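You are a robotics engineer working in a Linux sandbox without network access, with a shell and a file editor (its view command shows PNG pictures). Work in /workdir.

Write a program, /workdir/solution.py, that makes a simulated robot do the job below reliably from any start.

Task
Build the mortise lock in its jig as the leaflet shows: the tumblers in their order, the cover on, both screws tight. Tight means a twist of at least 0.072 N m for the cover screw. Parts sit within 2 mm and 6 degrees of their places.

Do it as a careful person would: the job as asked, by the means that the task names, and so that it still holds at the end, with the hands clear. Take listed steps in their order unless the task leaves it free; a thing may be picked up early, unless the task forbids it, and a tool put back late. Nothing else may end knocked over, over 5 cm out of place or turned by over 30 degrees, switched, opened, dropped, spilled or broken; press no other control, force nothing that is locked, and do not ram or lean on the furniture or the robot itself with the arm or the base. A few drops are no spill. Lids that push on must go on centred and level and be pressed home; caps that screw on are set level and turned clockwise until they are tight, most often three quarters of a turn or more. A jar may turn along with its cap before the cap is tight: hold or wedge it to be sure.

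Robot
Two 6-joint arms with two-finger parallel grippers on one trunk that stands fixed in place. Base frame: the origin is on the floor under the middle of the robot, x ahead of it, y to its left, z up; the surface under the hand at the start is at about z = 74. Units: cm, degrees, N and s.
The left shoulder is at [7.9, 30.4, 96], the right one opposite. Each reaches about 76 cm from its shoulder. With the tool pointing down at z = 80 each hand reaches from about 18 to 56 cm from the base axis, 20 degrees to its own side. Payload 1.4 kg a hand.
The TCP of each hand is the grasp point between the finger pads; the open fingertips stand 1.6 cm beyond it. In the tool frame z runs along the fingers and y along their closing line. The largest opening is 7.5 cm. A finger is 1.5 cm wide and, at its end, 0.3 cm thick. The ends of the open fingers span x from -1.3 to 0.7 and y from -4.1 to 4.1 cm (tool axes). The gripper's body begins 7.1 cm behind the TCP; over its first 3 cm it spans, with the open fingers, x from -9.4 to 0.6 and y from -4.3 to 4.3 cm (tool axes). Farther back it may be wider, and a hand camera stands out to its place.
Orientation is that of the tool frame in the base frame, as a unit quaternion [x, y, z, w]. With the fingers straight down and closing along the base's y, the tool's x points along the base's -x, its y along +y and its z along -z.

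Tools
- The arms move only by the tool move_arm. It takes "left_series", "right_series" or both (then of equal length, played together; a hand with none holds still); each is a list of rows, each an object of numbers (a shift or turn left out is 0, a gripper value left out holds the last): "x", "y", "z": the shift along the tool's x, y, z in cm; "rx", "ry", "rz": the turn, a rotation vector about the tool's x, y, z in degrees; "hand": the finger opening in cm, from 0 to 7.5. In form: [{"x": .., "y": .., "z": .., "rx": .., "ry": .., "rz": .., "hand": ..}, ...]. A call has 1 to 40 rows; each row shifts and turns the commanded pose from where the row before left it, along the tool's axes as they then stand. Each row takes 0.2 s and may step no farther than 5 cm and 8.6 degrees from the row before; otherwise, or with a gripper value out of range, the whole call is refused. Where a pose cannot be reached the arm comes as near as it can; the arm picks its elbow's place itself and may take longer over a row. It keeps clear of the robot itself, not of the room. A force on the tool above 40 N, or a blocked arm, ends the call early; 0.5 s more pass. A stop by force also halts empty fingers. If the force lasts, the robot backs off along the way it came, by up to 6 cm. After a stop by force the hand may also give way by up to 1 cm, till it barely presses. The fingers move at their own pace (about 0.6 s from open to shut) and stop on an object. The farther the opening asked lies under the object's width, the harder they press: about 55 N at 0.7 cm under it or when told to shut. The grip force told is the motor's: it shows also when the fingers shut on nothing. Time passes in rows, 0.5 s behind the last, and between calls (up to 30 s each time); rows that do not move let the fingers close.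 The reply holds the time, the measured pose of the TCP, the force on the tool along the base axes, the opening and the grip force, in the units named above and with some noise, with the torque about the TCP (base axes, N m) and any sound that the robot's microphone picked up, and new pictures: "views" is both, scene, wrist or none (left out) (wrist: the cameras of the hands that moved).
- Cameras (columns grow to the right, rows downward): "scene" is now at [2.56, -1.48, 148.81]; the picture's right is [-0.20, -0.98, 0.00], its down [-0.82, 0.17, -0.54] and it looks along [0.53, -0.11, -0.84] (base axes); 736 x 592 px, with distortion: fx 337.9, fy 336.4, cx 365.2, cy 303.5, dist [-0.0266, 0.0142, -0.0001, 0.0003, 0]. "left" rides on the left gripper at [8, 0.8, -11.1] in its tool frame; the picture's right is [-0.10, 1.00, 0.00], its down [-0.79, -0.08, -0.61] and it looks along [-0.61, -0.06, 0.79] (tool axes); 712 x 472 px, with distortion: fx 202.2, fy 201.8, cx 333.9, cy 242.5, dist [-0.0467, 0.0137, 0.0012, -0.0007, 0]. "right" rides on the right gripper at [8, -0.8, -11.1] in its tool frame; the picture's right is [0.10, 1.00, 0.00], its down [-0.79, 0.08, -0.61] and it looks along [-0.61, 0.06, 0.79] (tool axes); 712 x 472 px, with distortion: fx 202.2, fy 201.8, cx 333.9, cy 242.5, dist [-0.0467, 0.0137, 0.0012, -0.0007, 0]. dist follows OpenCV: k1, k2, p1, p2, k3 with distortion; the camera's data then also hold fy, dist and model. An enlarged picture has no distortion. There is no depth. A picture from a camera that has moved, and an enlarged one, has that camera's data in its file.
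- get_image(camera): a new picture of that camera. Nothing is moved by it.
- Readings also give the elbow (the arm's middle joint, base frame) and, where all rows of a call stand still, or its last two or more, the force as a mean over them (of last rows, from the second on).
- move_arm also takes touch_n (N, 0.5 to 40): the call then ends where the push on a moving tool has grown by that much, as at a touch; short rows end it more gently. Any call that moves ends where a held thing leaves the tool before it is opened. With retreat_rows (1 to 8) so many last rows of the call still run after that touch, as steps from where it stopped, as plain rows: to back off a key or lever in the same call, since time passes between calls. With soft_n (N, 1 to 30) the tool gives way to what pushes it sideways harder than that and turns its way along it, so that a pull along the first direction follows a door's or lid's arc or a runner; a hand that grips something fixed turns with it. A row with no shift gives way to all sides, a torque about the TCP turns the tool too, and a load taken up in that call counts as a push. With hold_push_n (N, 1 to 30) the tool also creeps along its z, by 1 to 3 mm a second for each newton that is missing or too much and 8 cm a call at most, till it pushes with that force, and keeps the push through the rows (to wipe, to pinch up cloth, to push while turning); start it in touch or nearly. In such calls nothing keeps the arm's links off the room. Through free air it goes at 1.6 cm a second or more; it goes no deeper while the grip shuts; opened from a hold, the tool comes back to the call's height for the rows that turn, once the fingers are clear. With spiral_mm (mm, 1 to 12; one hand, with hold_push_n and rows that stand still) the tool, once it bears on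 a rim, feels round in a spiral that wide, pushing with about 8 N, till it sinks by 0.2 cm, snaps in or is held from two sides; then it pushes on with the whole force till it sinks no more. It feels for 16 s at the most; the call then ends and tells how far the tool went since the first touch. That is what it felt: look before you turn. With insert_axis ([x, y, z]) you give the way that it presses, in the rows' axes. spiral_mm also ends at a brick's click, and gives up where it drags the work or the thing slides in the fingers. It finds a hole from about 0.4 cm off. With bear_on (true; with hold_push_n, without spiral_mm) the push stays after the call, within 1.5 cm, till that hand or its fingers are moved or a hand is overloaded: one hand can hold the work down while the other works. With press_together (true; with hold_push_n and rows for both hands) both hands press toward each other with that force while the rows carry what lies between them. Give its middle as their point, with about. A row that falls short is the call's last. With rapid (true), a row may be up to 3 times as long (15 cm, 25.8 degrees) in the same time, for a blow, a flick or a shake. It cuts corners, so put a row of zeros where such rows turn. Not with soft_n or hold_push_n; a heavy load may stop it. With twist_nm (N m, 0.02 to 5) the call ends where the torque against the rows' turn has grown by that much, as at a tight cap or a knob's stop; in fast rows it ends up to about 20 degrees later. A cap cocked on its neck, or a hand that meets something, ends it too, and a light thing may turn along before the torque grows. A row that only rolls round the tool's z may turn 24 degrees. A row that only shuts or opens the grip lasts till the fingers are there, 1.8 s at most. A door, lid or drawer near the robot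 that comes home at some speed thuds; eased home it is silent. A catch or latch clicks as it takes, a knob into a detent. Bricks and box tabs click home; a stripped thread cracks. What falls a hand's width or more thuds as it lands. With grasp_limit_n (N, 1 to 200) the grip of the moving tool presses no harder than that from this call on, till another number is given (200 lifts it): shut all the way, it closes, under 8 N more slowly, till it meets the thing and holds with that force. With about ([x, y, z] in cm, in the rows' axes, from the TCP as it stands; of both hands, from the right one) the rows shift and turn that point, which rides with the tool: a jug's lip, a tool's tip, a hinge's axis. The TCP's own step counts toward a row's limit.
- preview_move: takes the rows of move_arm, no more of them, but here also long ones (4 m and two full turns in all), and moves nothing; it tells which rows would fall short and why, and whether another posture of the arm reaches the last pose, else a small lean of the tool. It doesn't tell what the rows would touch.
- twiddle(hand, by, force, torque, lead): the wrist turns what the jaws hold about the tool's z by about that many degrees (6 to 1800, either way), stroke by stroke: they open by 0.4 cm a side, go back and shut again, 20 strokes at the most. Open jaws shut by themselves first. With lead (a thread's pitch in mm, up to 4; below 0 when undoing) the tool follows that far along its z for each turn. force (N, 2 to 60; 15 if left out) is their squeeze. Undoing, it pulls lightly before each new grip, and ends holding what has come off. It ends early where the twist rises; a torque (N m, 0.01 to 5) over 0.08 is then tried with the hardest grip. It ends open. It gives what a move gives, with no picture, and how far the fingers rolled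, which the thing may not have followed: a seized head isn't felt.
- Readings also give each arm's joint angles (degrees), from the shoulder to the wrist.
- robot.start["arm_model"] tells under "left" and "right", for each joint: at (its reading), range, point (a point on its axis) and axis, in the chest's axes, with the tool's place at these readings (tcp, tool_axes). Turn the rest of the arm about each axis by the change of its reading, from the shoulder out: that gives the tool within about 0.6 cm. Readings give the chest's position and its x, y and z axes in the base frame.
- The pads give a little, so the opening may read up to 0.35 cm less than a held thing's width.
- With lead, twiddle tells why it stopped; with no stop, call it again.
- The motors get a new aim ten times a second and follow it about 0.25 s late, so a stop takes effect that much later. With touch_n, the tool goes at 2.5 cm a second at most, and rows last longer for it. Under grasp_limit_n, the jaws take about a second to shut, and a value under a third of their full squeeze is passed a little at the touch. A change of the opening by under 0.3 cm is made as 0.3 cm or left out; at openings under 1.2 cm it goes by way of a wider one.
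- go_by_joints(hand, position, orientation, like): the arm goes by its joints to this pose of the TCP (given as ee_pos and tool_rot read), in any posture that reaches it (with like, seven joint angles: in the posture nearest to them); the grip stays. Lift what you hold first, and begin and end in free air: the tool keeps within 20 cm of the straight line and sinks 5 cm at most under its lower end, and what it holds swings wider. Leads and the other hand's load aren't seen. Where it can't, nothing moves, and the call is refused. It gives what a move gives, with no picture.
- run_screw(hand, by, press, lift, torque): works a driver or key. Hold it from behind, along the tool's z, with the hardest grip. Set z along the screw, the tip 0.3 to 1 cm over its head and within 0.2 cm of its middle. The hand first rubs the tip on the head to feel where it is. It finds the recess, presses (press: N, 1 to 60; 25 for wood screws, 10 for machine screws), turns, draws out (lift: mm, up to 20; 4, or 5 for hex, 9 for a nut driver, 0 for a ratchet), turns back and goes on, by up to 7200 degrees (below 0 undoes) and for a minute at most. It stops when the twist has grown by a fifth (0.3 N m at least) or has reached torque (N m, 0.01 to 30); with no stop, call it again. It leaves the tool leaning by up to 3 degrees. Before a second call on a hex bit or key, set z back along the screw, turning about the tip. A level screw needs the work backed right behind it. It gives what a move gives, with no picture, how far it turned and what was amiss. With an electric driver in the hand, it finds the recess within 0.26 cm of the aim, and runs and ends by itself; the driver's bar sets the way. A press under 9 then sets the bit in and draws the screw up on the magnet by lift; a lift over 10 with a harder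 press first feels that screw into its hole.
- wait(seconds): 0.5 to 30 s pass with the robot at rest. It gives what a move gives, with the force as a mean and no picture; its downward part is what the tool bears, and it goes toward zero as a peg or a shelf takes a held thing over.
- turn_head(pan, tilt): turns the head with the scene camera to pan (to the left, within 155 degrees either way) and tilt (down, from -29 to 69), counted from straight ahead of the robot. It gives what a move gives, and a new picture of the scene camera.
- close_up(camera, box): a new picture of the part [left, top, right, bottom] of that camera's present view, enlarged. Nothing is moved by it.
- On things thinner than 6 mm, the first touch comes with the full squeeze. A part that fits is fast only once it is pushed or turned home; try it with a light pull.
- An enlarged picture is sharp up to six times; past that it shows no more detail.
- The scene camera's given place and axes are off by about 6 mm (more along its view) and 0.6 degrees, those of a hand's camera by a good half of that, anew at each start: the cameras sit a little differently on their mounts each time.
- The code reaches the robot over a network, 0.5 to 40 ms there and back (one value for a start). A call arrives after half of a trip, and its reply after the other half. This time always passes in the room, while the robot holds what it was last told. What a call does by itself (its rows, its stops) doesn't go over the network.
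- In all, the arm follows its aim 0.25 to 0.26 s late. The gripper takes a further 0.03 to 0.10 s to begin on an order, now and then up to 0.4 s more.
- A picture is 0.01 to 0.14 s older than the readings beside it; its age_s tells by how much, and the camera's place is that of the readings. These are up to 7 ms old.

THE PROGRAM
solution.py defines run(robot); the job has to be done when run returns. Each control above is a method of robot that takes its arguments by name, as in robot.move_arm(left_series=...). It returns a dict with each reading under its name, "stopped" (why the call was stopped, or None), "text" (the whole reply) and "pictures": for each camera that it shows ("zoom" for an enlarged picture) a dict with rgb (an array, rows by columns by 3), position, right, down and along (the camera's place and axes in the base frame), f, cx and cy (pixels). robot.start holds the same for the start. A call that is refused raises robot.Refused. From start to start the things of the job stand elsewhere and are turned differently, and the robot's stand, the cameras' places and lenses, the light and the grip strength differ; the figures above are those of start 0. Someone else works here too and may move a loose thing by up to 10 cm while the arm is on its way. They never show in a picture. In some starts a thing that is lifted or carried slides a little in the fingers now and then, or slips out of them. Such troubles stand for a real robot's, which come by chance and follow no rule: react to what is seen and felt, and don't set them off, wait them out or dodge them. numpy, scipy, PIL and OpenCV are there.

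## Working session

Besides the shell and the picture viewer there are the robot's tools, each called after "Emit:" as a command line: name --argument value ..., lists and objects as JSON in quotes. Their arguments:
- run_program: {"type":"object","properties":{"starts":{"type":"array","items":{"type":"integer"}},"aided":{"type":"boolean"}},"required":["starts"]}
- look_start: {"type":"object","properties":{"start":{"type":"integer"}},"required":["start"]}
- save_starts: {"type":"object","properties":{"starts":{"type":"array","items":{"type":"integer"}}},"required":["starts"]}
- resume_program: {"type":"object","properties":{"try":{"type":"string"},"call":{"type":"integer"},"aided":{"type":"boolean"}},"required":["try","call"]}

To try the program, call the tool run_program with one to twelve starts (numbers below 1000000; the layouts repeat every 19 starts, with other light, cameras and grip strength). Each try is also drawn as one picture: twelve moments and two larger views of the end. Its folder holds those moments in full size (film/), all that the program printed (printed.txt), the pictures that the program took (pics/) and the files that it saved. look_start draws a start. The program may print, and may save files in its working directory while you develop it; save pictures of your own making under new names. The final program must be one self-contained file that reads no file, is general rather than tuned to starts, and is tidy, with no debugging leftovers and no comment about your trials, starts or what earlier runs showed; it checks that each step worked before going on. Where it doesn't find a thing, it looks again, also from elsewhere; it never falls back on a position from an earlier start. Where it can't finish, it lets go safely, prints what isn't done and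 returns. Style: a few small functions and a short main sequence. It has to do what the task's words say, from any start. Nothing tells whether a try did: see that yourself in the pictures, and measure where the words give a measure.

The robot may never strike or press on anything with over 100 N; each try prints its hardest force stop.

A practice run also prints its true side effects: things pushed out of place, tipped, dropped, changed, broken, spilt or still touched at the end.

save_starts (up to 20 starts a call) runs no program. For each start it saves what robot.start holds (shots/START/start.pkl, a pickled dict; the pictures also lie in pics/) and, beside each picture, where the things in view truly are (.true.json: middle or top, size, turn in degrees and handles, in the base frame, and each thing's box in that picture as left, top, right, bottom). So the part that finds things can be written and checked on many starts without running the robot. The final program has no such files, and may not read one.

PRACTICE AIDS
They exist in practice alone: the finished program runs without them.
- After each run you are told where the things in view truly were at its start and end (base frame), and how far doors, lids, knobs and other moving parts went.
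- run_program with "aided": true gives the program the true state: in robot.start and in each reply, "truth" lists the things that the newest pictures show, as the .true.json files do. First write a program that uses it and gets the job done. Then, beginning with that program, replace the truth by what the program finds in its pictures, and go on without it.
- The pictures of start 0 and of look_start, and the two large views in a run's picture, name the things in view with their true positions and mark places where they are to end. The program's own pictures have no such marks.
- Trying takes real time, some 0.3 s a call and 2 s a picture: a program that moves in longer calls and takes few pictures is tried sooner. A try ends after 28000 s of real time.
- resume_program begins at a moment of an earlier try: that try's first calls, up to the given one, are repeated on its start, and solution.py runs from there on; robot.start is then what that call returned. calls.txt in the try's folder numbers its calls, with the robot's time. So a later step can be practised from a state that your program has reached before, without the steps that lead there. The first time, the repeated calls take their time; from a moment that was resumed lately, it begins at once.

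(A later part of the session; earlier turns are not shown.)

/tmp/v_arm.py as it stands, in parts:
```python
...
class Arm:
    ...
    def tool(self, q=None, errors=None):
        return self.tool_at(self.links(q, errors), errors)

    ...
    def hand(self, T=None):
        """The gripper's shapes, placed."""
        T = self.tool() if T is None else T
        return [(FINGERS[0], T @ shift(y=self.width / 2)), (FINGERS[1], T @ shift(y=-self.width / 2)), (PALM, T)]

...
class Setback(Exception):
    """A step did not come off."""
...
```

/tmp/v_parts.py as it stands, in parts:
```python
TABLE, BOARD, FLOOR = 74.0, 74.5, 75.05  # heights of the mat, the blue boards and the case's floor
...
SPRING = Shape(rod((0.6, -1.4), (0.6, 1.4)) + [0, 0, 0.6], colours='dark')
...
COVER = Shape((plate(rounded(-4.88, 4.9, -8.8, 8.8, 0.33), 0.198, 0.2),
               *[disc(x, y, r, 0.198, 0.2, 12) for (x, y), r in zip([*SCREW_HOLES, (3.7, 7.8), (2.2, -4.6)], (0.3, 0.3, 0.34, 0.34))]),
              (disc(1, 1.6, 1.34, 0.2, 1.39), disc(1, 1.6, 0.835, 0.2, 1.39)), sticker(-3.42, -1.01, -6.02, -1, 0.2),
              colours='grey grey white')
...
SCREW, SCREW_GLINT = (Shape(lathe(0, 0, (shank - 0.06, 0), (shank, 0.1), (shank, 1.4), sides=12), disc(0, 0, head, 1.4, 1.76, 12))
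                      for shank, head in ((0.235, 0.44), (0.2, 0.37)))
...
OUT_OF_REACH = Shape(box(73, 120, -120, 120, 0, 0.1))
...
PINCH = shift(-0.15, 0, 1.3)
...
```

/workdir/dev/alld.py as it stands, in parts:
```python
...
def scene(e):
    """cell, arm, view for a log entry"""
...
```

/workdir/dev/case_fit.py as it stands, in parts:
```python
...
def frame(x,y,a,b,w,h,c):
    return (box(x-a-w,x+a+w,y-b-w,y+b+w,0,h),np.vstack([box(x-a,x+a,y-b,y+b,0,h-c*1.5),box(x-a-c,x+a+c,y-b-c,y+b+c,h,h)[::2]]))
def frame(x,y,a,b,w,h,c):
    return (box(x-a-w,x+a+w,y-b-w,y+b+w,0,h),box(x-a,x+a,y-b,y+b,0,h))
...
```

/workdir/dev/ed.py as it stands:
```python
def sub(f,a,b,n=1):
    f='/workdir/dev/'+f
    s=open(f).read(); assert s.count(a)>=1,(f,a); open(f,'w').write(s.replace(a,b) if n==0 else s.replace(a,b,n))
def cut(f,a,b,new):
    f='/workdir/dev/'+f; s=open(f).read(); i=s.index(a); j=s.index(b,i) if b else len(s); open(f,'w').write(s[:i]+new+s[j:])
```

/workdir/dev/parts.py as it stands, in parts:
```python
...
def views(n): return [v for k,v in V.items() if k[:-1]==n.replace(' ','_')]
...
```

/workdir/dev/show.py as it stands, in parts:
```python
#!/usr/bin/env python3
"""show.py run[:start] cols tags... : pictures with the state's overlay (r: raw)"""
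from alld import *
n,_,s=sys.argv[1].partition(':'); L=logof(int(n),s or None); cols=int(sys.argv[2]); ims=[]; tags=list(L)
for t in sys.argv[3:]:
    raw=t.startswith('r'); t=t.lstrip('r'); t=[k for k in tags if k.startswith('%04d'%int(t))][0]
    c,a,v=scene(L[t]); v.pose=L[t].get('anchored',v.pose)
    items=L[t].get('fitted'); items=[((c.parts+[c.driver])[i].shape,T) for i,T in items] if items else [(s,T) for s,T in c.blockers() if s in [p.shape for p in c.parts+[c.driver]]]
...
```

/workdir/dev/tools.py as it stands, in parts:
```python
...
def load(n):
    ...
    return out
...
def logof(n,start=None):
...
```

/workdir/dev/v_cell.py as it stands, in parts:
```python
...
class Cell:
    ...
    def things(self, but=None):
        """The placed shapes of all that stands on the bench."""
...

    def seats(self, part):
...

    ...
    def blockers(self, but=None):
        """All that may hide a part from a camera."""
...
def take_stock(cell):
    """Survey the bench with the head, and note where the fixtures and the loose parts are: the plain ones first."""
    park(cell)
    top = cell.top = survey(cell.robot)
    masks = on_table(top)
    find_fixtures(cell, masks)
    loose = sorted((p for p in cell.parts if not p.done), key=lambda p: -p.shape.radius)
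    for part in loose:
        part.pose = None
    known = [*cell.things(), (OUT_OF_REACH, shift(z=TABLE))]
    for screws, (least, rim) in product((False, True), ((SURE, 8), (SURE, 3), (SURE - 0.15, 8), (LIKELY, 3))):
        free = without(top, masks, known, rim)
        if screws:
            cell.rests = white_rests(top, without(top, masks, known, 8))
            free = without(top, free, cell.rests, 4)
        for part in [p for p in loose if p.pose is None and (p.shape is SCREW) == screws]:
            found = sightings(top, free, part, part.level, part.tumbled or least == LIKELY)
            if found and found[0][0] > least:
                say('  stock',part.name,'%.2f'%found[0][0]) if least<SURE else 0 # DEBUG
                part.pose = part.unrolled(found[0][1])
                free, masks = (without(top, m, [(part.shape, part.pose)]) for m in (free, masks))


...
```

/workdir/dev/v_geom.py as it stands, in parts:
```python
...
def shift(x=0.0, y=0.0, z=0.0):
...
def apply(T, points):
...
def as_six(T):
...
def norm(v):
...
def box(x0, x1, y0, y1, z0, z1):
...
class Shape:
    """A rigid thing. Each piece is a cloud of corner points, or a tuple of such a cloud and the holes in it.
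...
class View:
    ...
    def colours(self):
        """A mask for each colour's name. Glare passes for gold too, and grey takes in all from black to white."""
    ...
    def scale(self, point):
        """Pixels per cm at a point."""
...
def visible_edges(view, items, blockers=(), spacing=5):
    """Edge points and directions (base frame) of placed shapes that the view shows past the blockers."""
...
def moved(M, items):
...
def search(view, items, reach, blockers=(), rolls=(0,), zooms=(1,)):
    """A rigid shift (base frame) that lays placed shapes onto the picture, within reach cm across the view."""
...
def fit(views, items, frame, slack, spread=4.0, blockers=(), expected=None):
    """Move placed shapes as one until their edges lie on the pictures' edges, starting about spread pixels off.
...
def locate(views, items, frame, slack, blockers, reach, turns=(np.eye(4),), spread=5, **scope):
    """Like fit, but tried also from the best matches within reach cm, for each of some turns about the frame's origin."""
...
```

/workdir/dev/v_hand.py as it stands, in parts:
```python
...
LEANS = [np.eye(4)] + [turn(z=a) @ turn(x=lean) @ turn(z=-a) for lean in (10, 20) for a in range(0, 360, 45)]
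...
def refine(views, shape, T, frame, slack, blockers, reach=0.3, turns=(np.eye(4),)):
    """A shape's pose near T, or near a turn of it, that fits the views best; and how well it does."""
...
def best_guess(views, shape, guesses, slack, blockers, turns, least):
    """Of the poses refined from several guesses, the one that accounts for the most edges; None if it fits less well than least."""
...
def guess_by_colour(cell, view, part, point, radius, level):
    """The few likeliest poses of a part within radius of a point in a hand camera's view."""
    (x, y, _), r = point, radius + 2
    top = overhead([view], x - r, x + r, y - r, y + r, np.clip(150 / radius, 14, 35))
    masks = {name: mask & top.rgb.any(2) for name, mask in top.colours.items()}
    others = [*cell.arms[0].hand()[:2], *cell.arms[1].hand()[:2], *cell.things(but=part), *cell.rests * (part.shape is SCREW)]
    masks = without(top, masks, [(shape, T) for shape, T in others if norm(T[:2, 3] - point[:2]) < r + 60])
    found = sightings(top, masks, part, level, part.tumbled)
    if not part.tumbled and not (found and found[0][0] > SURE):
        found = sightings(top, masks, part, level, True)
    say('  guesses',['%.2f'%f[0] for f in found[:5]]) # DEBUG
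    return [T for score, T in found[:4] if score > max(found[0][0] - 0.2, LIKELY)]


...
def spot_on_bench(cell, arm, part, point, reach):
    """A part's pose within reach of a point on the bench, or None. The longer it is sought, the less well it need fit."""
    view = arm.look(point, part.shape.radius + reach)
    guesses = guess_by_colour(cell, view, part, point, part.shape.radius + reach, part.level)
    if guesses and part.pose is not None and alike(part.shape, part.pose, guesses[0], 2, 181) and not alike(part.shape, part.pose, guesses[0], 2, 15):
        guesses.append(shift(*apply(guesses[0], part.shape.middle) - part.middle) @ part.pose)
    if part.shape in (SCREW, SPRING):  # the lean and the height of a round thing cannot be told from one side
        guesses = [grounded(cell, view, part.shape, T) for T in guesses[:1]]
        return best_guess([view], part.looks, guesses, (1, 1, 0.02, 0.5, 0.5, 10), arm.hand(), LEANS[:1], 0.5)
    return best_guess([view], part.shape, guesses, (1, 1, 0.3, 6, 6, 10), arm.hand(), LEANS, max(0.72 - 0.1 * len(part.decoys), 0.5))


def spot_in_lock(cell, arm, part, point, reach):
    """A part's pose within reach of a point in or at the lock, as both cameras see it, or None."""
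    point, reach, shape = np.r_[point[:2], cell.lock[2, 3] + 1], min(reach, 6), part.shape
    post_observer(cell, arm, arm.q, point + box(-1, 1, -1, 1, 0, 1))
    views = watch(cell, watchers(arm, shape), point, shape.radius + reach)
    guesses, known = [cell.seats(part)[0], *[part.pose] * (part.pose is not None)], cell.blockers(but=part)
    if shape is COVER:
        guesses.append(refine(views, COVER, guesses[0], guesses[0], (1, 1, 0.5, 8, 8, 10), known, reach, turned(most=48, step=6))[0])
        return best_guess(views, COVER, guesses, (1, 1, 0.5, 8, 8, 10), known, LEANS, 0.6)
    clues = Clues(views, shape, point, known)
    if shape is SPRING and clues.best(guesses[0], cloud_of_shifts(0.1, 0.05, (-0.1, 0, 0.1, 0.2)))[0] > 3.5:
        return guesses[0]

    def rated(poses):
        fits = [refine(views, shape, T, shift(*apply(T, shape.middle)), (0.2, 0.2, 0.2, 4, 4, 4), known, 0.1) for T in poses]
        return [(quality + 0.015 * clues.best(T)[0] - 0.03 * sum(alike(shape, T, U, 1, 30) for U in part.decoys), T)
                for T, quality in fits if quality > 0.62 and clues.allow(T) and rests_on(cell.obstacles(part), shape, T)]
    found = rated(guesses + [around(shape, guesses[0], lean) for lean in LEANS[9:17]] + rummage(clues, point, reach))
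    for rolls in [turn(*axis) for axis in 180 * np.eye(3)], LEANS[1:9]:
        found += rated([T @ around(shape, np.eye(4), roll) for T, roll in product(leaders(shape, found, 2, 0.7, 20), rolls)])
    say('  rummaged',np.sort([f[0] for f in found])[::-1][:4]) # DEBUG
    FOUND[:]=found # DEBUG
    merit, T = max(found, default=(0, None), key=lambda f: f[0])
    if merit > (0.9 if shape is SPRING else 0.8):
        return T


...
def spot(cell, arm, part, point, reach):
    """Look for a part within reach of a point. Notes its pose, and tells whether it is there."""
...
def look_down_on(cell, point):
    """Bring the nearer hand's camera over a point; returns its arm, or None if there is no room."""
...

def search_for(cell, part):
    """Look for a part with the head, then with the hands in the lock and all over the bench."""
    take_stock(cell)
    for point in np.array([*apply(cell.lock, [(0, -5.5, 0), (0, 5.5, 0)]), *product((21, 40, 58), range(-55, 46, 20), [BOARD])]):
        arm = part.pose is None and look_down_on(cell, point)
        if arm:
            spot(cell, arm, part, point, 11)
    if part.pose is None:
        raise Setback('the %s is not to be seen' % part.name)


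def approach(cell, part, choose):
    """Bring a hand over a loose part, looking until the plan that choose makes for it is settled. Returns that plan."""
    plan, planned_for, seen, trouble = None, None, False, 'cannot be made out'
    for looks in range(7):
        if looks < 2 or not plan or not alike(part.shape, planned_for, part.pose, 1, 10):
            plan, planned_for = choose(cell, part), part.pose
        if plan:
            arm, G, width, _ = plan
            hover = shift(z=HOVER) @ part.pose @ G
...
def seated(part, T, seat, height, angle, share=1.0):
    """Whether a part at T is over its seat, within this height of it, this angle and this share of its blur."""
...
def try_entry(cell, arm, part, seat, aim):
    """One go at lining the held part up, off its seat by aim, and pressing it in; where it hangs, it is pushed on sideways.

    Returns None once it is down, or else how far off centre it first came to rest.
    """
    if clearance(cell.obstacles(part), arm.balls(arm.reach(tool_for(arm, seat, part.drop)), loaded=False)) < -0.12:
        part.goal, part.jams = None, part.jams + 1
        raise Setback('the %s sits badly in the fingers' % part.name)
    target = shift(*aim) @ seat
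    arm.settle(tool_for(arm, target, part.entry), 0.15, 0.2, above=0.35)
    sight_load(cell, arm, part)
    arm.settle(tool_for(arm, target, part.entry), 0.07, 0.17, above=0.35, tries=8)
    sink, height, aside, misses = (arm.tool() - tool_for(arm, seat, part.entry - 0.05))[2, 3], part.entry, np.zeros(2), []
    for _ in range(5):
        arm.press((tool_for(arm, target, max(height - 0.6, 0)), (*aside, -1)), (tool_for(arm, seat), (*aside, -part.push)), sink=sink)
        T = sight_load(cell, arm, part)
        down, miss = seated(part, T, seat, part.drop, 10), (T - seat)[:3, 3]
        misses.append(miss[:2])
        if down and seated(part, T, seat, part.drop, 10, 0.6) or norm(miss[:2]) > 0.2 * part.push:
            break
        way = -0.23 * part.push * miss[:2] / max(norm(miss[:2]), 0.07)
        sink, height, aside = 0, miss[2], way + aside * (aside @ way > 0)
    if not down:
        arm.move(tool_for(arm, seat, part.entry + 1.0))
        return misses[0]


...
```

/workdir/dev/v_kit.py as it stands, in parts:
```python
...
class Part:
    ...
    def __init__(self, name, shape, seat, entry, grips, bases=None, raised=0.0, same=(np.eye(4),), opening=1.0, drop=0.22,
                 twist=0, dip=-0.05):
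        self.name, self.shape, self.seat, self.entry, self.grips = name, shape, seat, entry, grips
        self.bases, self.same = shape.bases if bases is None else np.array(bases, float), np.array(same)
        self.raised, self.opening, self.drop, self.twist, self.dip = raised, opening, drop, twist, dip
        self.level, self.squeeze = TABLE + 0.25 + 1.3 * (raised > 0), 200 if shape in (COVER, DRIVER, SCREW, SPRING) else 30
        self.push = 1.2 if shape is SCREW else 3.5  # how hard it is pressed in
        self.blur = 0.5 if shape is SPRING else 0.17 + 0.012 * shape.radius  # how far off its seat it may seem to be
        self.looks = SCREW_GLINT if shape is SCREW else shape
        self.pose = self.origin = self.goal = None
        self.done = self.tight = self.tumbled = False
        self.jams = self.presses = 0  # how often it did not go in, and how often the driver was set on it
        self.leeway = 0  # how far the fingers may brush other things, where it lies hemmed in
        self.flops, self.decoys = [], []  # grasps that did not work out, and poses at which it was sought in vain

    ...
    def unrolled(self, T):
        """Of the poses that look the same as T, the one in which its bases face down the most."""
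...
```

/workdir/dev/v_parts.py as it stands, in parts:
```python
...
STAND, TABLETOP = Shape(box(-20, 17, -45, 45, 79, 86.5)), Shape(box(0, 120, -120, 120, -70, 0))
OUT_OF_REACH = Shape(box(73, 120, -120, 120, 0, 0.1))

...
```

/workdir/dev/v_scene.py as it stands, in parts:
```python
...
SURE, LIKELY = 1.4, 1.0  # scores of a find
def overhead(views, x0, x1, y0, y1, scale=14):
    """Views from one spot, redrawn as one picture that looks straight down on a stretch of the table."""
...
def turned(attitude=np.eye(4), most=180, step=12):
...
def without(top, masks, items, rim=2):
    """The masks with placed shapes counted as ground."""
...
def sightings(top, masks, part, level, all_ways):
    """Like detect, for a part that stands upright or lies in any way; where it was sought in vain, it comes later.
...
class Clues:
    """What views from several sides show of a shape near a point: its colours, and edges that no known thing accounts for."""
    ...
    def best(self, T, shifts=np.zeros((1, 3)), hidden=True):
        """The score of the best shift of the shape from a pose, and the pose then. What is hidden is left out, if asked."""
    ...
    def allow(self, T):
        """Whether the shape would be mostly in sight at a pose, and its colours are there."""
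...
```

```bash
cd /workdir/dev; grep -n "^def locate" -A26 v_geom.py; grep -n "^def fit" -A32 v_geom.py; cat > /tmp/t4.py <<'E'
import sys,re; sys.path.insert(0,'/workdir/dev')
from alld import *
def test(L,tag,label):
    c,a,v=scene(L[tag]); v.pose=L[tag].get('anchored',v.pose)
    inner=[(p.shape,c.seats(p)[0]) for p in c.parts[:11]]
    bl=[(s,T) for s,T in c.blockers() if s not in dict(inner) and s is not COVER]
    M,q=locate([v],inner,c.lock,(.02,)*3+(.1,)*3,bl,0.05)
    T,qc=refine([v],COVER,c.seats(c.cover)[0],c.seats(c.cover)[0],(0.2,0.2,0.2,3,3,5),c.blockers(but=c.cover))
    cl=Clues([v],COVER,c.lock[:3,3],[(s,T) for s,T in c.blockers() if s is not COVER])
    print(label,tag,'inner %.2f cover %.2f'%(q,qc),'clues %.1f'%cl.best(T)[0],cl.allow(T))
L=logof(70,'198')
for t in '0426l','0430l': test(L,t,'open')
for s,n in (192,589),(194,458),(195,526),(196,515),(197,535),(200,836),(202,665),(204,391),(205,497),(206,444),(207,485):
    L=logof(70,str(s)); t=[k for k in L if k.startswith('%04d'%n) and k[-1] in 'lr'][0]; test(L,t,s)
E
python3 /tmp/t4.py
```

```text
410:def locate(views, items, frame, slack, blockers, reach, turns=(np.eye(4),), spread=5, **scope):
411-    """Like fit, but tried also from the best matches within reach cm, for each of some turns about the frame's origin."""
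412-    turns = [shift(*frame[:3, 3]) @ rotation @ shift(*-frame[:3, 3]) for rotation in turns]
413-    starts = [search(views[0], moved(M, items), reach, blockers, **scope) @ M for M in turns]
414-    if norm((starts[0] @ frame - frame)[:3, 3]) * views[0].scale(frame[:3, 3]) > spread:
415-        starts.insert(0, np.eye(4))
416-    if len(views) > 1:
417-        sight = (frame - views[0].pose)[:3, 3]
418-        starts += [shift(*sight * depth / norm(sight)) @ starts[-1] for depth in (-reach, reach)]
419-    fits = [fit(views, moved(M, items), M @ frame, slack, spread, blockers, frame) for M in starts]
420-    k = np.argmax([quality + 0.02 * (k == 0) for k, (_, quality) in enumerate(fits)])
421-    return fits[k][0] @ starts[k], fits[k][1]
377:def fit(views, items, frame, slack, spread=4.0, blockers=(), expected=None):
378-    """Move placed shapes as one until their edges lie on the pictures' edges, starting about spread pixels off.
379-
380-    slack is how far (three shifts, three turns, along the axes of frame) they may be from where they are
381-    expected. Returns the move (base frame) and how well their edges are found (0 to 1).
382-    """
383-    M, stiffness = np.eye(4), np.diag(1 / np.square(slack))
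384-    expected = frame if expected is None else expected
385-    for wide, narrow in (spread, spread / 2), (spread / 2, 1.2), (1.5, 1.0):
386-        F, J, offset, strength = M @ frame, [], [], []
387-        for view in views:
388-            P, D = visible_edges(view, moved(M, items), blockers)
389-            if len(P):
390-                pixels, normals = image_normals(view, P, D)
391-                G = np.stack([((view.pixels(P + axis * 1e-3) - pixels) * normals).sum(1) * 1e3 for axis in F[:3, :3].T], 1)
392-                J.append(np.c_[G, np.radians(np.cross(apply(inv(F), P), G))])
393-                o, s = edge_candidates(view, pixels, normals, int(2.5 * wide + 3))
394-                offset.append(o)
395-                strength.append(s)
396-        if sum(map(len, J)) < 12:
397-            return M, 0.0
398-        J, offset, strength, x = np.vstack(J), np.vstack(offset), np.vstack(strength), np.zeros(6)
399-        pull = stiffness @ as_six(inv(expected) @ F)
400-        for sigma in np.geomspace(wide, narrow, 14):
401-            like = strength * np.exp(-0.5 * ((offset - (J @ x)[:, None]) / sigma) ** 2)
402-            total = like.sum(1)
403-            w = total / (total + 0.35) / (1 + sigma) ** 2
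404-            A = J.T @ (J * w[:, None]) + stiffness
405-            x = np.linalg.solve(A, J.T @ (w * (like * offset).sum(1) / (total + 1e-9)) - pull)
406-        M = F @ as_pose(x) @ inv(frame)
407-    return M, float(np.mean(total / (total + 0.1)))
408-
409-
open 0426l inner 0.83 cover 0.68 clues -1.4 True
open 0430l inner 0.83 cover 0.72 clues 0.7 True
192 0589l inner 0.31 cover 0.87 clues 9.5 True
194 0458l inner 0.33 cover 0.88 clues 9.6 True
195 0526l inner 0.39 cover 0.82 clues 8.0 True
196 0515r inner 0.30 cover 0.82 clues 10.8 True
197 0535r inner 0.22 cover 0.87 clues 7.3 True
200 0836l inner 0.34 cover 0.89 clues 10.5 True
202 0665l inner 0.22 cover 0.87 clues 7.7 True
204 0391l inner 0.21 cover 0.86 clues 6.9 True
205 0497l inner 0.36 cover 0.89 clues 7.9 True
206 0444l inner 0.33 cover 0.88 clues 9.3 True
207 0485r inner 0.24 cover 0.86 clues 5.6 True
```

```bash
cd /workdir/dev; cat > /tmp/t5.py <<'E'
import sys,re; sys.path.insert(0,'/workdir/dev')
from alld import *
L=logof(70,'198')
for t in '0379r','0380r','0395r','0410r':
    c,a,v=scene(L[t]); p=c.cover
    (x,y,_),r=p.middle,p.shape.radius+4.5
    top = overhead([v], x - r, x + r, y - r, y + r, np.clip(150 / (r-2), 14, 35))
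    masks = {name: mask & top.rgb.any(2) for name, mask in top.colours.items()}
    masks=without(top,masks,[*a.hand()[:2],*c.things(but=p)])
    for s,T in sightings(top,masks,p,p.level,False)[:4]: print(t,'%.2f'%s,as_six(inv(p.pose)@T).round(1))
    for reach in 0.3,1.5:
        T,q=refine([v],COVER,p.pose,shift(*p.middle),(1,1,.3,6,6,10),a.hand(),reach,LEANS); print('  old pose',reach,'%.2f'%q,as_six(inv(p.pose)@T).round(1))
E
python3 /tmp/t5.py
```

```text
0379r 0.84 [ 1.7  0.7  0.4 -7.6 -4.4 15.1]
0379r 0.81 [ 2.4  0.3  0.1 -2.7 -2.8 -9.5]
0379r 0.81 [ 0.8  0.8  0.3 -7.7 -2.  26.4]
0379r 0.74 [  1.7   0.7   0.2  -2.5   1.2 -15.2]
  old pose 0.3 0.86 [ 0.1  0.2 -0.1 -0.2 -1.5 -0.2]
  old pose 1.5 0.86 [ 0.1  0.2 -0.1 -0.2 -1.5 -0.2]
0380r 1.08 [  0.1   0.2  -0.1  -1.3   0.8 179.7]
0380r 0.86 [ 1.8  0.7  0.5 -6.5 -6.4 14. ]
0380r 0.84 [ 0.8  0.7  0.4 -6.5 -4.1 26.6]
0380r 0.81 [ 2.4  0.3  0.  -3.2 -2.8 -9.6]
  old pose 0.3 0.83 [ 0.1  0.2 -0.1 -0.2 -1.4 -0.2]
  old pose 1.5 0.83 [ 0.1  0.2 -0.1 -0.2 -1.4 -0.2]
0395r 0.93 [ 2.3  0.5 -0.2 -2.8 -5.2  4.7]
0395r 0.91 [ 0.9  0.4  0.  -8.2 -8.3 16.8]
0395r 0.81 [   1.5    1.3    0.6    8.1  -11.6 -166.7]
0395r 0.81 [  2.6   0.5  -0.1  -4.2   0.2 -18.9]
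  old pose 0.3 0.85 [-0.   0.3 -0.1 -0.3 -1.2  0.1]
  old pose 1.5 0.85 [-0.   0.3 -0.1 -0.3 -1.2  0.1]
0410r 0.88 [ 1.1  0.7  0.2 -9.3 -7.7 16.8]
0410r 0.82 [ 0.8  0.5  0.2 -6.2 -0.5 25.9]
0410r 0.76 [  3.2   0.6   0.1  -3.9  -1.8 -19.4]
0410r 0.74 [  3.    0.6  -0.2  -6.9  -0.6 -17.6]
  old pose 0.3 0.83 [ 0.   0.3 -0.1 -0.4 -1.6  0. ]
  old pose 1.5 0.83 [ 0.   0.3 -0.1 -0.4 -1.6  0. ]
```

```bash
cd /workdir/dev; cat > /tmp/e1.py <<'E'
from ed import *
sub('v_hand.py','''    return best_guess([view], part.shape, guesses, (1, 1, 0.3, 6, 6, 10), arm.hand(), LEANS, max(0.72 - 0.1 * len(part.decoys), 0.5))
''','''    for guesses, least in (guesses, max(0.72 - 0.1 * len(part.decoys), 0.5)), ([part.pose] * (part.pose is not None), 0.74):
        T = best_guess([view], part.shape, guesses, (1, 1, 0.3, 6, 6, 10), arm.hand(), LEANS, least)
        if T is not None:
            return T
''')
sub('v_hand.py','''    if shape is COVER:
        guesses.append(refine(views, COVER, guesses[0], guesses[0], (1, 1, 0.5, 8, 8, 10), known, reach, turned(most=48, step=6))[0])
        return best_guess(views, COVER, guesses, (1, 1, 0.5, 8, 8, 10), known, LEANS, 0.6)
    clues = Clues(views, shape, point, known)
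''','''    clues = Clues(views, shape, point, known)
    if shape is COVER:
        guesses.append(refine(views, COVER, guesses[0], guesses[0], (1, 1, 0.5, 8, 8, 10), known, reach, turned(most=48, step=6))[0])
        T = best_guess(views, COVER, guesses, (1, 1, 0.5, 8, 8, 10), known, LEANS, 0.6)
        return T if T is not None and clues.best(T)[0] > 3 else None  # the open case has much the same outline
''')
E
PYTHONPATH=$PYTHONPATH:. python3 /tmp/e1.py; LOCK=1 ./show.py 70:200 2 888 889 892 893 908 909
```

```text
(no output)
```

View /tmp/a.png

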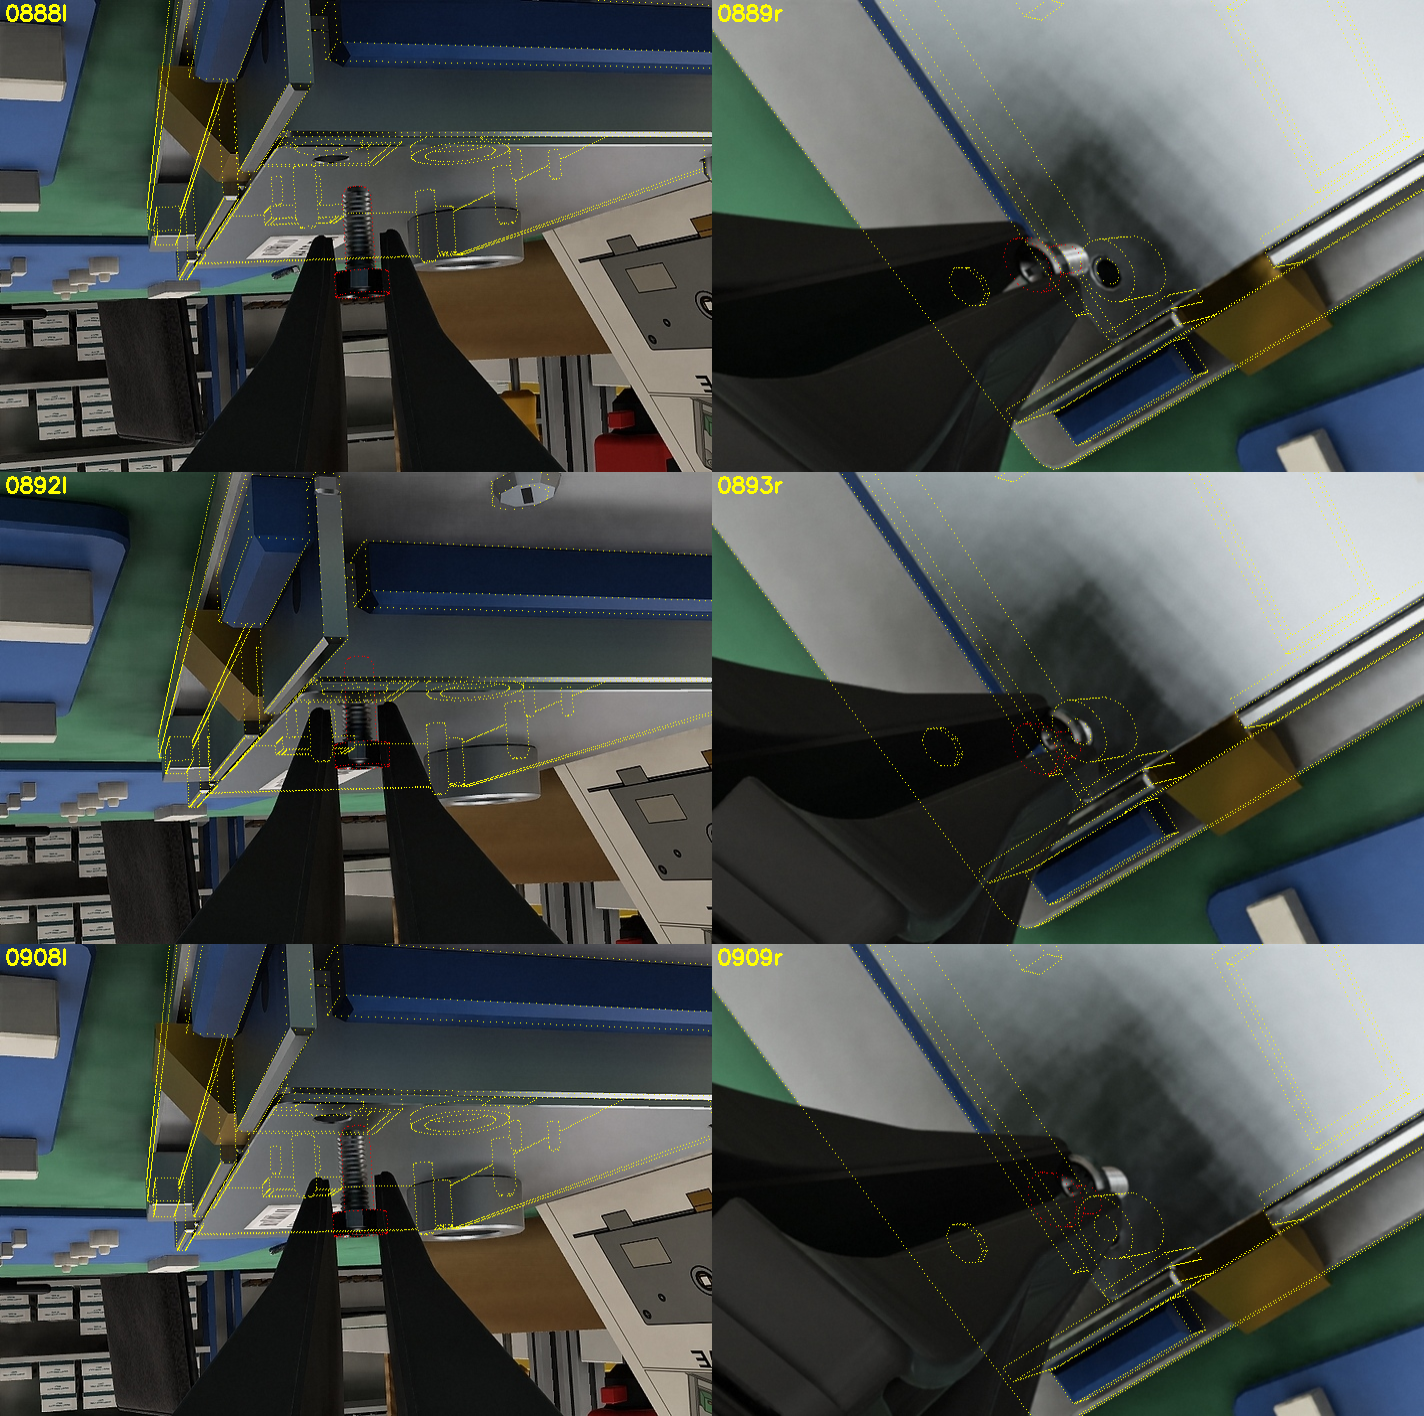

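```bash
cd /workdir/dev; cat p2; grep -n "refine\|fitted\|anchored" x_log.py x_log2.py | head -20; cat > /tmp/t6.py <<'E'
import sys,re; sys.path.insert(0,'/workdir/dev')
from alld import *
half=int(os.environ.get('HALF',0))
def fits_of(views, items, frame, slack, blockers, reach, spread=6):
    starts = [search(views[0], items, reach, blockers)]
    if norm((starts[0] @ frame - frame)[:3, 3]) * views[0].scale(frame[:3, 3]) > spread: starts.insert(0, np.eye(4))
    sight = (frame - views[0].pose)[:3, 3]
    starts += [shift(*sight * depth / norm(sight)) @ starts[-1] for depth in (-reach, reach)]
    out=[]
    for M in starts:
        N,q=fit(views, moved(M, items), M @ frame, slack, spread, blockers, frame)
        out.append((N@M,q,[len(visible_edges(v,moved(N@M,items),blockers)[0]) for v in views]))
    return out
for d in sorted(glob.glob('/workdir/runs/070_*'))[int(sys.argv[1])::2]:
    n,s=re.findall(r'(\d+)_start(\d+)',d)[0]; L=logof(int(n),s); tags=list(L)
    for a_,b_ in zip(tags,tags[1:]):
        if a_[-1] in 'lr' and b_[-1] in 'lr' and a_[-1]!=b_[-1] and a_[:4].isdigit() and b_[:4].isdigit() and int(b_[:4])==int(a_[:4])+1 and 'anchored' in L[a_] and 'anchored' in L[b_]:
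            st=L[b_]['state']; ld=st['arms'][a_[-1]=='r']['load']
            if not ld or ld[0][0] not in (12,13): continue
            c,_,v2=scene(L[b_]); _,_,v1=scene(L[a_]); v1.pose=L[a_]['anchored']; v2.pose=L[b_]['anchored']
            arm=c.arms[a_[-1]=='r']; tool=arm.tool(); bl=[(s_,T) for s_,T in c.blockers() if s_ is not SCREW]
            T0=tool@arm.load[0][1]
            F=fits_of([v1,v2],[(SCREW,T0)],tool@PINCH,(0.15,0.05,0.15,2,5,3),bl,0.4)
            k1=np.argmax([q+0.02*(k==0) for k,(_,q,_) in enumerate(F)]); k2=np.argmax([(q+0.02*(k==0)-0.35)*sum(nn) for k,(_,q,nn) in enumerate(F)])
            seat=c.lock@c.parts[ld[0][0]].seat
            def f(k): return '%s q%.2f %s'%((apply(F[k][0]@T0,SCREW.middle)-apply(seat,SCREW.middle)).round(2),F[k][1],F[k][2])
            dd=norm(apply(F[k1][0]@T0,SCREW.middle)-apply(F[k2][0]@T0,SCREW.middle))
            print(s,a_,f(k1),'| '+f(k2) if dd>0.06 else '')
E
(python3 /tmp/t6.py 0 > /tmp/o0 2>&1 & python3 /tmp/t6.py 1 > /tmp/o1 2>&1; wait); cat /tmp/o0 /tmp/o1 | wc -l; cat /tmp/o0 /tmp/o1 | grep "|\|Error"
```

```text
#!/bin/bash
export OMP_NUM_THREADS=1 OPENBLAS_NUM_THREADS=1; f=$1; shift
(timeout 570 python3 $f 0 "$@" > /tmp/o0 2>&1 & timeout 570 python3 $f 1 "$@" > /tmp/o1 2>&1; wait); cat /tmp/o0 /tmp/o1 | sort -n
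x_log.py:50:    say('lock',v.tag,'q %.2f'%q,as_six(shift(*-np.array(point))@v.pose@inv(before)@shift(*point))); LOG[-1]['anchored']=v.pose
x_log2.py:15:def fitted(v,s,T):
x_log2.py:18:        if e['tag'] in [x.tag for x in v]: e['fitted']=[([p.shape for p in CELL[0].parts+[CELL[0].driver]].index(SCREW if s is SCREW_GLINT else s),T)]
x_log2.py:20:traced('refine',lambda o,v,s,T,*a,**k:[fitted(v,s,o[0]),'q %.2f'%o[1],as_six(shift(*-apply(T,s.middle))@o[0]@inv(T)@shift(*apply(T,s.middle)))])
170
192 0741r [  7.62 -15.81   0.26] q0.76 [55, 22] | [  7.78 -15.72   0.25] q0.74 [56, 30]
195 0582r [-0.1   0.06  0.08] q0.79 [53, 2] | [ 0.12 -0.08  0.07] q0.77 [51, 12]
195 0585r [-0.08  0.03  0.08] q0.77 [55, 3] | [ 0.13 -0.09  0.07] q0.75 [53, 16]
195 0622r [  7.33 -15.55   2.86] q0.67 [87, 18] | [  7.79 -15.53   2.84] q0.67 [80, 36]
200 0892l [-0.04  0.48  0.15] q0.64 [64, 12] | [0.01 0.2  0.11] q0.62 [61, 20]
200 0908l [ 0.46 -0.27  0.86] q0.64 [83, 7] | [ 0.54 -0.64  0.81] q0.63 [83, 22]
200 0923l [ 0.3  -0.39  1.25] q0.73 [76, 14] | [ 0.31 -0.46  1.23] q0.70 [82, 18]
200 0927l [ 0.21 -0.05  1.2 ] q0.70 [77, 20] | [ 0.2  -0.34  0.81] q0.69 [79, 30]
204 0462r [-0.19  0.02  0.14] q0.79 [57, 3] | [-0.31  0.07  0.15] q0.78 [63, 4]
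204 0465r [-0.2  -0.05  0.14] q0.78 [58, 3] | [-0.38  0.03  0.14] q0.80 [61, 4]
204 0471r [-0.19 -0.04  0.15] q0.79 [58, 4] | [ 0.06 -0.14  0.15] q0.79 [60, 11]
204 0493r [-0.2  -0.04  0.14] q0.79 [59, 2] | [-0.42  0.05  0.14] q0.80 [62, 2]
204 0496r [-0.38  0.04  0.15] q0.81 [61, 2] | [ 0.06 -0.14  0.14] q0.78 [60, 11]
204 0515r [-0.21 -0.05  0.14] q0.78 [59, 2] | [ 0.06 -0.15  0.13] q0.78 [59, 11]
204 0518r [-0.2  -0.05  0.14] q0.76 [61, 2] | [ 0.04 -0.14  0.14] q0.76 [61, 6]
204 0699r [  7.51 -15.93   0.79] q0.79 [76, 40] | [  7.91 -15.83   0.77] q0.77 [76, 54]
194 0556r [  7.46 -15.85   0.4 ] q0.80 [67, 7] | [  7.59 -15.82   0.39] q0.78 [69, 18]
194 0559r [  7.46 -15.84   0.4 ] q0.79 [67, 6] | [  7.61 -15.8    0.39] q0.76 [69, 15]
194 0562r [  7.52 -15.81   0.4 ] q0.79 [68, 7] | [  7.61 -15.79   0.4 ] q0.79 [67, 14]
196 0555r [0.02 0.05 0.41] q0.80 [67, 42] | [-0.13  0.03  0.41] q0.81 [67, 45]
205 0589r [  7.45 -15.59   0.76] q0.75 [66, 55] | [  7.55 -15.64   0.81] q0.71 [84, 55]
207 0581r [  7.64 -15.81   0.86] q0.69 [86, 29] | [  8.   -15.62   0.86] q0.66 [80, 50]
207 0589r [  8.2  -15.6    0.43] q0.74 [71, 19] | [  8.4  -15.49   0.43] q0.72 [69, 35]
207 0604r [  7.31 -15.88   1.19] q0.69 [84, 33] | [  7.62 -15.7    1.14] q0.68 [78, 53]
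207 0627r [  7.44 -15.83   0.38] q0.73 [61, 49] | [  7.43 -15.86   0.79] q0.67 [84, 62]
```

```bash
cd /workdir/dev; cat > /tmp/e1.py <<'E'
from ed import *
cut('v_hand.py','def search_for(','def approach(','''def search_for(cell, part):
    """Look for a part with the head, then with the hands: in the lock, if it may have got there, and all over the bench.

    After two false trails, what the head makes out only vaguely comes last.
    """
    take_stock(cell)
    hunch, handled = part.pose, any(p.shape is part.shape and p.origin is not None for p in cell.parts)
    part.pose = None if part.vague and len(part.decoys) > 1 else hunch
    bench = np.roll([(x, y, BOARD) for y in range(-55, 46, 20) for x in (21, 40, 58)], 7 * len(part.decoys), 0)
    for point in [*apply(cell.lock, [(0, -5.5, 0), (0, 5.5, 0)])] * handled + [*bench]:
        arm = part.pose is None and look_down_on(cell, point)
        if arm:
            spot(cell, arm, part, point, 11)
    part.pose = hunch if part.pose is None else part.pose
    if part.pose is None:
        raise Setback('the %s is not to be seen' % part.name)


''')
sub('v_hand.py','''    masks = without(top, masks, [(shape, T) for shape, T in others if norm(T[:2, 3] - point[:2]) < r + 60])
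''','''    masks = without(top, masks, [(shape, T) for shape, T in others if norm(T[:2, 3] - point[:2]) < r + 60] + [OUT_OF_REACH])
''')
sub('v_cell.py','(OUT_OF_REACH, shift(z=TABLE))','OUT_OF_REACH')
sub('v_parts.py','OUT_OF_REACH = Shape(box(73, 120, -120, 120, 0, 0.1))','OUT_OF_REACH = Shape(box(73, 120, -120, 120, 0, 0.1)), shift(z=TABLE)')
sub('v_cell.py','part.pose = part.unrolled(found[0][1])','part.pose, part.vague = part.unrolled(found[0][1]), least == LIKELY')
sub('v_kit.py','self.done = self.tight = self.tumbled = False','self.done = self.tight = self.tumbled = self.vague = False')
sub('v_kit.py','self.blur = 0.5 if shape is SPRING else','self.blur = 0.5 if shape in (SPRING, SCREW) else')
sub('v_hand.py','''        down, miss = seated(part, T, seat, part.drop, 10), (T - seat)[:3, 3]
''','''        down, miss = seated(part, T, seat, part.drop, 20 if part.shape is SCREW else 10), (T - seat)[:3, 3]
''')
sub('v_hand.py','''        if down and seated(part, T, seat, part.drop, 10, 0.6) or''','''        if down and seated(part, T, seat, part.drop, 20, 0.6) or''')
E
PYTHONPATH=$PYTHONPATH:. python3 /tmp/e1.py; grep -n "TABLE *[,=]" v_geom.py v_case.py v_parts.py | head; grep -n "def pixels" -A6 v_geom.py; ./dr.py '070*' | cut -c1-230
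```

```text
v_parts.py:2:TABLE, BOARD, FLOOR = 74.0, 74.5, 75.05  # heights of the mat, the blue boards and the case's floor
262:    def pixels(self, points):
263-        v = apply(inv(self.pose), points)
264-        return v[..., :2] / np.maximum(v[..., 2:], 0.1) * self.f + self.centre
265-
266-    def sight(self, pixels):
267-        flat = (np.asarray(pixels, float) - self.centre) / self.f
268-        return np.concatenate([flat, np.ones_like(flat[..., :1])], -1) @ self.pose[:3, :3].T
192 latch 135-203 b- G b- G !tlawss b- G OK
192 spring 203-300 b-x2 G !initfx2 b-x2 G !tfdnco b-x4 G !tfdnco b-x4 !inwiw b- G OK b-
192 right sc 652-759 b- G !tfdnco b-x2 G !tfdnco b- L-x2 G !tfdnco L- G b-x2 G OK
195 spring 166-240 b- G !sbitf b- G OK b-
195 black tu 423-475 b- G !initfx2 b- G OK
196 switch 47-128 b-x2 G !tfdnco b-x2 G b- G b- G OK
196 rocker 277-324 b- G !sbitf b- G OK
196 black tu 393-443 b- G !trawss b- G OK
196 right sc 561-630 b- G !tfdnco b-x4 G !tfdnco b- G b- G OK
197 deadbolt 253-307 b- G !tlawss b- G OK
197 cover 388-535 b- G !dngi b- G b- G OK
198 cover 377-430 b-x2 !inwiw b-x2 !inwiw b-x2 !inwiw b- OK b-
198 left scr 443-684 b- G !trchltx2 !trawss b- G b- G !trchltx2 b-x2 G !trchltx2 b-x2 G !tfdnco b-x3 G b- G !trchltx2 b- G b- G !tlchlt !tlchlt
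200 cam 254-333 b- G !initf !sbitf b- G OK
200 brass tu 431-606 b- G !dngi b- G OK
200 black tu 606-676 b- G !tracrtx2 b- G OK
200 steel tu 676-804 b- G b- G !sbitf b- G !trawss b- G !trawss b- G OK
200 left scr 849-998 b- G b- G !dngi b- G OK
200 right sc 998-1193 n b-x2 !inwiw n b-x2 !inwiw n b-x2 !inwiw n b-x2 nx4 !cbr b-x2 !inwiw b-x2 !inwiw b-x2 n !cbr b-x2 !inwiw L-x4 b-x3 !inwiw b-x2 n !cbr b-x2 !inwiw b-x2 !inwiw
202 spring 154-237 b- G !sbitf b- G OK b-
202 follower 237-292 b-x5 !tlacrt b-x2 G b- G OK
202 cover 512-665 b- G !dngi b- G OK
204 brass tu 294-319 b- G !trawss OK L-
204 left scr 404-653 b- G b- G !dngi b-x5 G !tfdnco b- G !tfdnco b-x2 G !tlawss b- G b- G OK
205 latch 136-195 b- G !tlawss b- G OK
205 right sc 538-693 b- G b- G !sbitf b- G OK
206 left scr 457-506 b- G !tfdnco b-x2 G OK
206 right sc 506-579 b- G b- G L- !dnsr OK L-
207 motor 80-173 b- G !tfdnco b-x3 G b- G !tlawss L-x2 G b- G OK
```

```bash
cd /workdir/dev; F="^left_\|^right_\|^right j\|^chest\|^head\|BLOCKED\|settle\|post_obs\| lock [01]"; for s in 197 202; do ./lg 070_start$s "$F" | sed -n '/===== cover/,/===== left screw/p' | grep -v "refine" | cut -c1-120; done
```

```text
388 ===== cover
388 choose_move cover right w 2.68 pick h-31 t-24 place h151 t-24 e71
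390 guesses ['1.46', '1.42', '1.25', '0.93', '0.84']
390 seated False [-13.75 -1.09 -1.25 .58 -.12 178.34]
390 noted False [-13.74 -.97 -1.24 .72 -.21 178.34]
390 spot cover True [35.45 -6.3 76.21] yaw 179 down [-.01 . -1. ]
390 choose_move cover right w 2.68 pick h-31 t-24 place h151 t-24 e71
393 at grasp [-.21 -.15 . ]
394 grip 0 2.72 59.1
410 seated False [.05 .2 .53 .54 -.73 -.18]
412 seated False [-.04 .27 .54 .61 -.68 -.14]
414 seated False [-.08 .27 .58 .54 -.31 -.3 ]
416 seated False [-.08 .32 .59 .23 -.51 -1.66]
418 seated False [-.1 .18 .55 .24 -1.27 -.24]
428 seated False [.21 -. .67 -.01 -.88 -.52]
430 seated False [.12 .18 .68 -.25 -.82 -1.53]
432 seated False [.21 -.01 .69 -.03 -1.32 .17]
434 seated False [.16 -.02 .71 -.24 -.87 -1.15]
436 seated False [.05 .13 .7 -.29 -.73 -.12]
443 seated False [-.04 -.07 .74 -.04 -.55 -.69]
445 seated False [.14 .02 .74 .21 -.67 1.15]
447 seated False [.08 .06 .75 .21 -.23 -.1 ]
449 seated False [.08 .07 .75 .19 -.59 -.34]
451 seated False [.16 -. .73 .13 -.58 -.69]
457 seated False [.29 .04 .71 -.15 -.91 -1.28]
459 seated False [.35 -.04 .68 .04 -1.19 .53]
461 seated False [.06 .3 .73 -.1 -.45 -.77]
463 seated False [.21 .12 .7 -.22 -.94 -1.18]
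465 seated False [.29 -.05 .7 -.24 -1.46 -.6 ]
474 seated False [.03 .04 .73 -.17 -.82 -.6 ]
476 seated False [.02 .08 .73 -.14 -.76 -.38]
478 seated False [.01 .09 .74 -.15 -.69 -.47]
480 seated False [.03 .08 .76 -.17 -.73 -.55]
482 seated False [.07 .03 .76 -.19 -.71 -.53]
483 lower_in:1813 < put_in:1850 < deliver:2076 < shift_part:2093 < fit_part:2114 < persist:2137 Setback('the cover does 
484 grip 0 2.72 58.9
490 grip 3.72 3.72 .1
491 choose_move cover left w 2.68 pick h-46 t17 place h55 t18 e98
494 guesses ['1.46', '1.44', '1.18', '1.17', '1.17']
494 seated False [-14.62 -.15 -1.01 .47 .4 177.38]
494 noted False [-14.61 -.02 -.99 .62 .31 177.38]
494 spot cover True [34.58 -5.35 76.45] yaw 178 down [-.01 -. -1. ]
494 choose_move cover left w 2.68 pick h-47 t18 place h55 t18 e98
498 at grasp [-.09 .1 -.14]
499 grip 0 2.74 58.5
506 grip 3.74 3.75 .0
507 choose_move cover left w 2.68 pick h-65 t42 place h16 t42 e61
509 guesses ['1.64', '1.45', '1.31', '1.30', '0.90']
509 seated False [-7.57 50.08 -2.7 .46 .9 -80.73]
509 noted False [-7.12 50.17 -2.67 .4 .94 -80.73]
509 spot cover True [41.63 44.87 74.76] yaw -80 down [.02 . -1. ]
509 choose_move cover left w 2.68 pick h-65 t41 place h16 t42 e61
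517 at grasp [-.04 -.08 -.11]
518 grip 0 2.72 59.3
531 seated True [.04 -.08 .11 .67 -.46 . ]
531 seated True c [.04 -.08 .11 .67 -.46 . ]
533 grip 3.32 3.33 .0
535 seated True [.03 -.17 .08 .01 -.03 .15]
535 noted True [.03 -.17 .08 .01 -.03 .15]
535 ===== left screw
512 ===== cover
512 choose_move cover right w 2.68 pick h-37 t-10 place h135 t-6 e66
514 guesses ['1.63', '1.49', '1.46', '1.15', '0.90']
514 seated False [-13.86 -7.65 -1.43 -1.18 8.5 -171.98]
514 noted False [-13.86 -7.55 -1.44 -.98 8.42 -171.99]
514 spot cover True [36.23 -18.36 76. ] yaw -172 down [-.01 .1 -1. ]
514 choose_move cover right w 2.68 pick h-37 t-16 place h135 t-12 e69
520 at grasp [.05 . .15]
521 grip 0 2.73 57.8
541 seated False [.1 .08 .68 -.27 -.68 .17]
543 seated False [.3 -.18 .69 -.24 -.58 .19]
545 seated False [.33 -.05 .73 -.12 -.45 .75]
547 seated False [.22 -.03 .74 -.09 -.43 .35]
549 seated False [.08 -. .75 -.05 -.24 -.28]
563 seated False [.06 -.06 .71 -.27 -.31 -.16]
565 seated False [.02 .06 .73 -.15 -.44 .13]
567 seated False [-.06 .02 .72 -.2 -.26 -.74]
569 seated False [.16 .09 .73 -.1 -.12 .29]
571 seated False [.17 .11 .72 -.11 -.35 -.16]
580 seated False [-.01 -.03 .76 -.06 -.02 .48]
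582 seated False [-.01 -.01 .76 -.03 -.11 .48]
584 seated False [.03 -.01 .75 -.03 -.15 .39]
586 seated False [-.1 .12 .78 .1 -.03 .18]
588 seated False [.02 -. .74 -.1 -.24 -.52]
599 seated False [. -.02 .76 -.06 -.08 .37]
601 seated False [.1 -.01 .75 -.06 -.33 .65]
603 seated False [.02 .04 .78 .03 .15 .28]
605 seated False [.02 .09 .78 .04 -.17 .55]
607 seated False [-.03 .01 .77 -.06 -.02 -.61]
617 seated False [.1 -.01 .74 -.12 -.52 -.2 ]
619 seated False [.11 . .74 -.11 -.64 .16]
621 seated False [.08 .01 .75 -.01 -.43 .11]
623 seated False [.04 .05 .76 .03 -.43 .29]
625 seated False [-.01 .03 .77 -.06 -.12 -.07]
626 lower_in:1813 < put_in:1850 < deliver:2076 < shift_part:2093 < fit_part:2114 < persist:2137 Setback('the cover does 
627 grip 0 2.73 57.5
633 grip 3.73 3.74 .1
634 choose_move cover right w 2.68 pick h35 t37 place h-45 t36 e72
636 guesses ['1.62', '1.36', '0.85', '0.84', '0.81']
636 seated False [-1.27 -49.02 -2.75 -.33 .94 79.51]
636 noted False [-1.31 -49.04 -2.73 -.41 .98 79.51]
636 spot cover True [48.83 -59.73 74.68] yaw 80 down [.02 -.01 -1. ]
636 choose_move cover right w 2.68 pick h35 t41 place h-45 t42 e74
642 at grasp [-.04 .03 . ]
643 grip 0 2.73 58.4
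661 seated True [-. -.09 -.05 .01 .42 .13]
661 seated True c [-. -.09 -.05 .01 .42 .13]
663 grip 3.33 3.33 .0
665 seated True [.02 -.01 .08 -.61 .16 .09]
665 noted True [.02 -.01 .08 -.61 .16 .09]
665 ===== left screw
```

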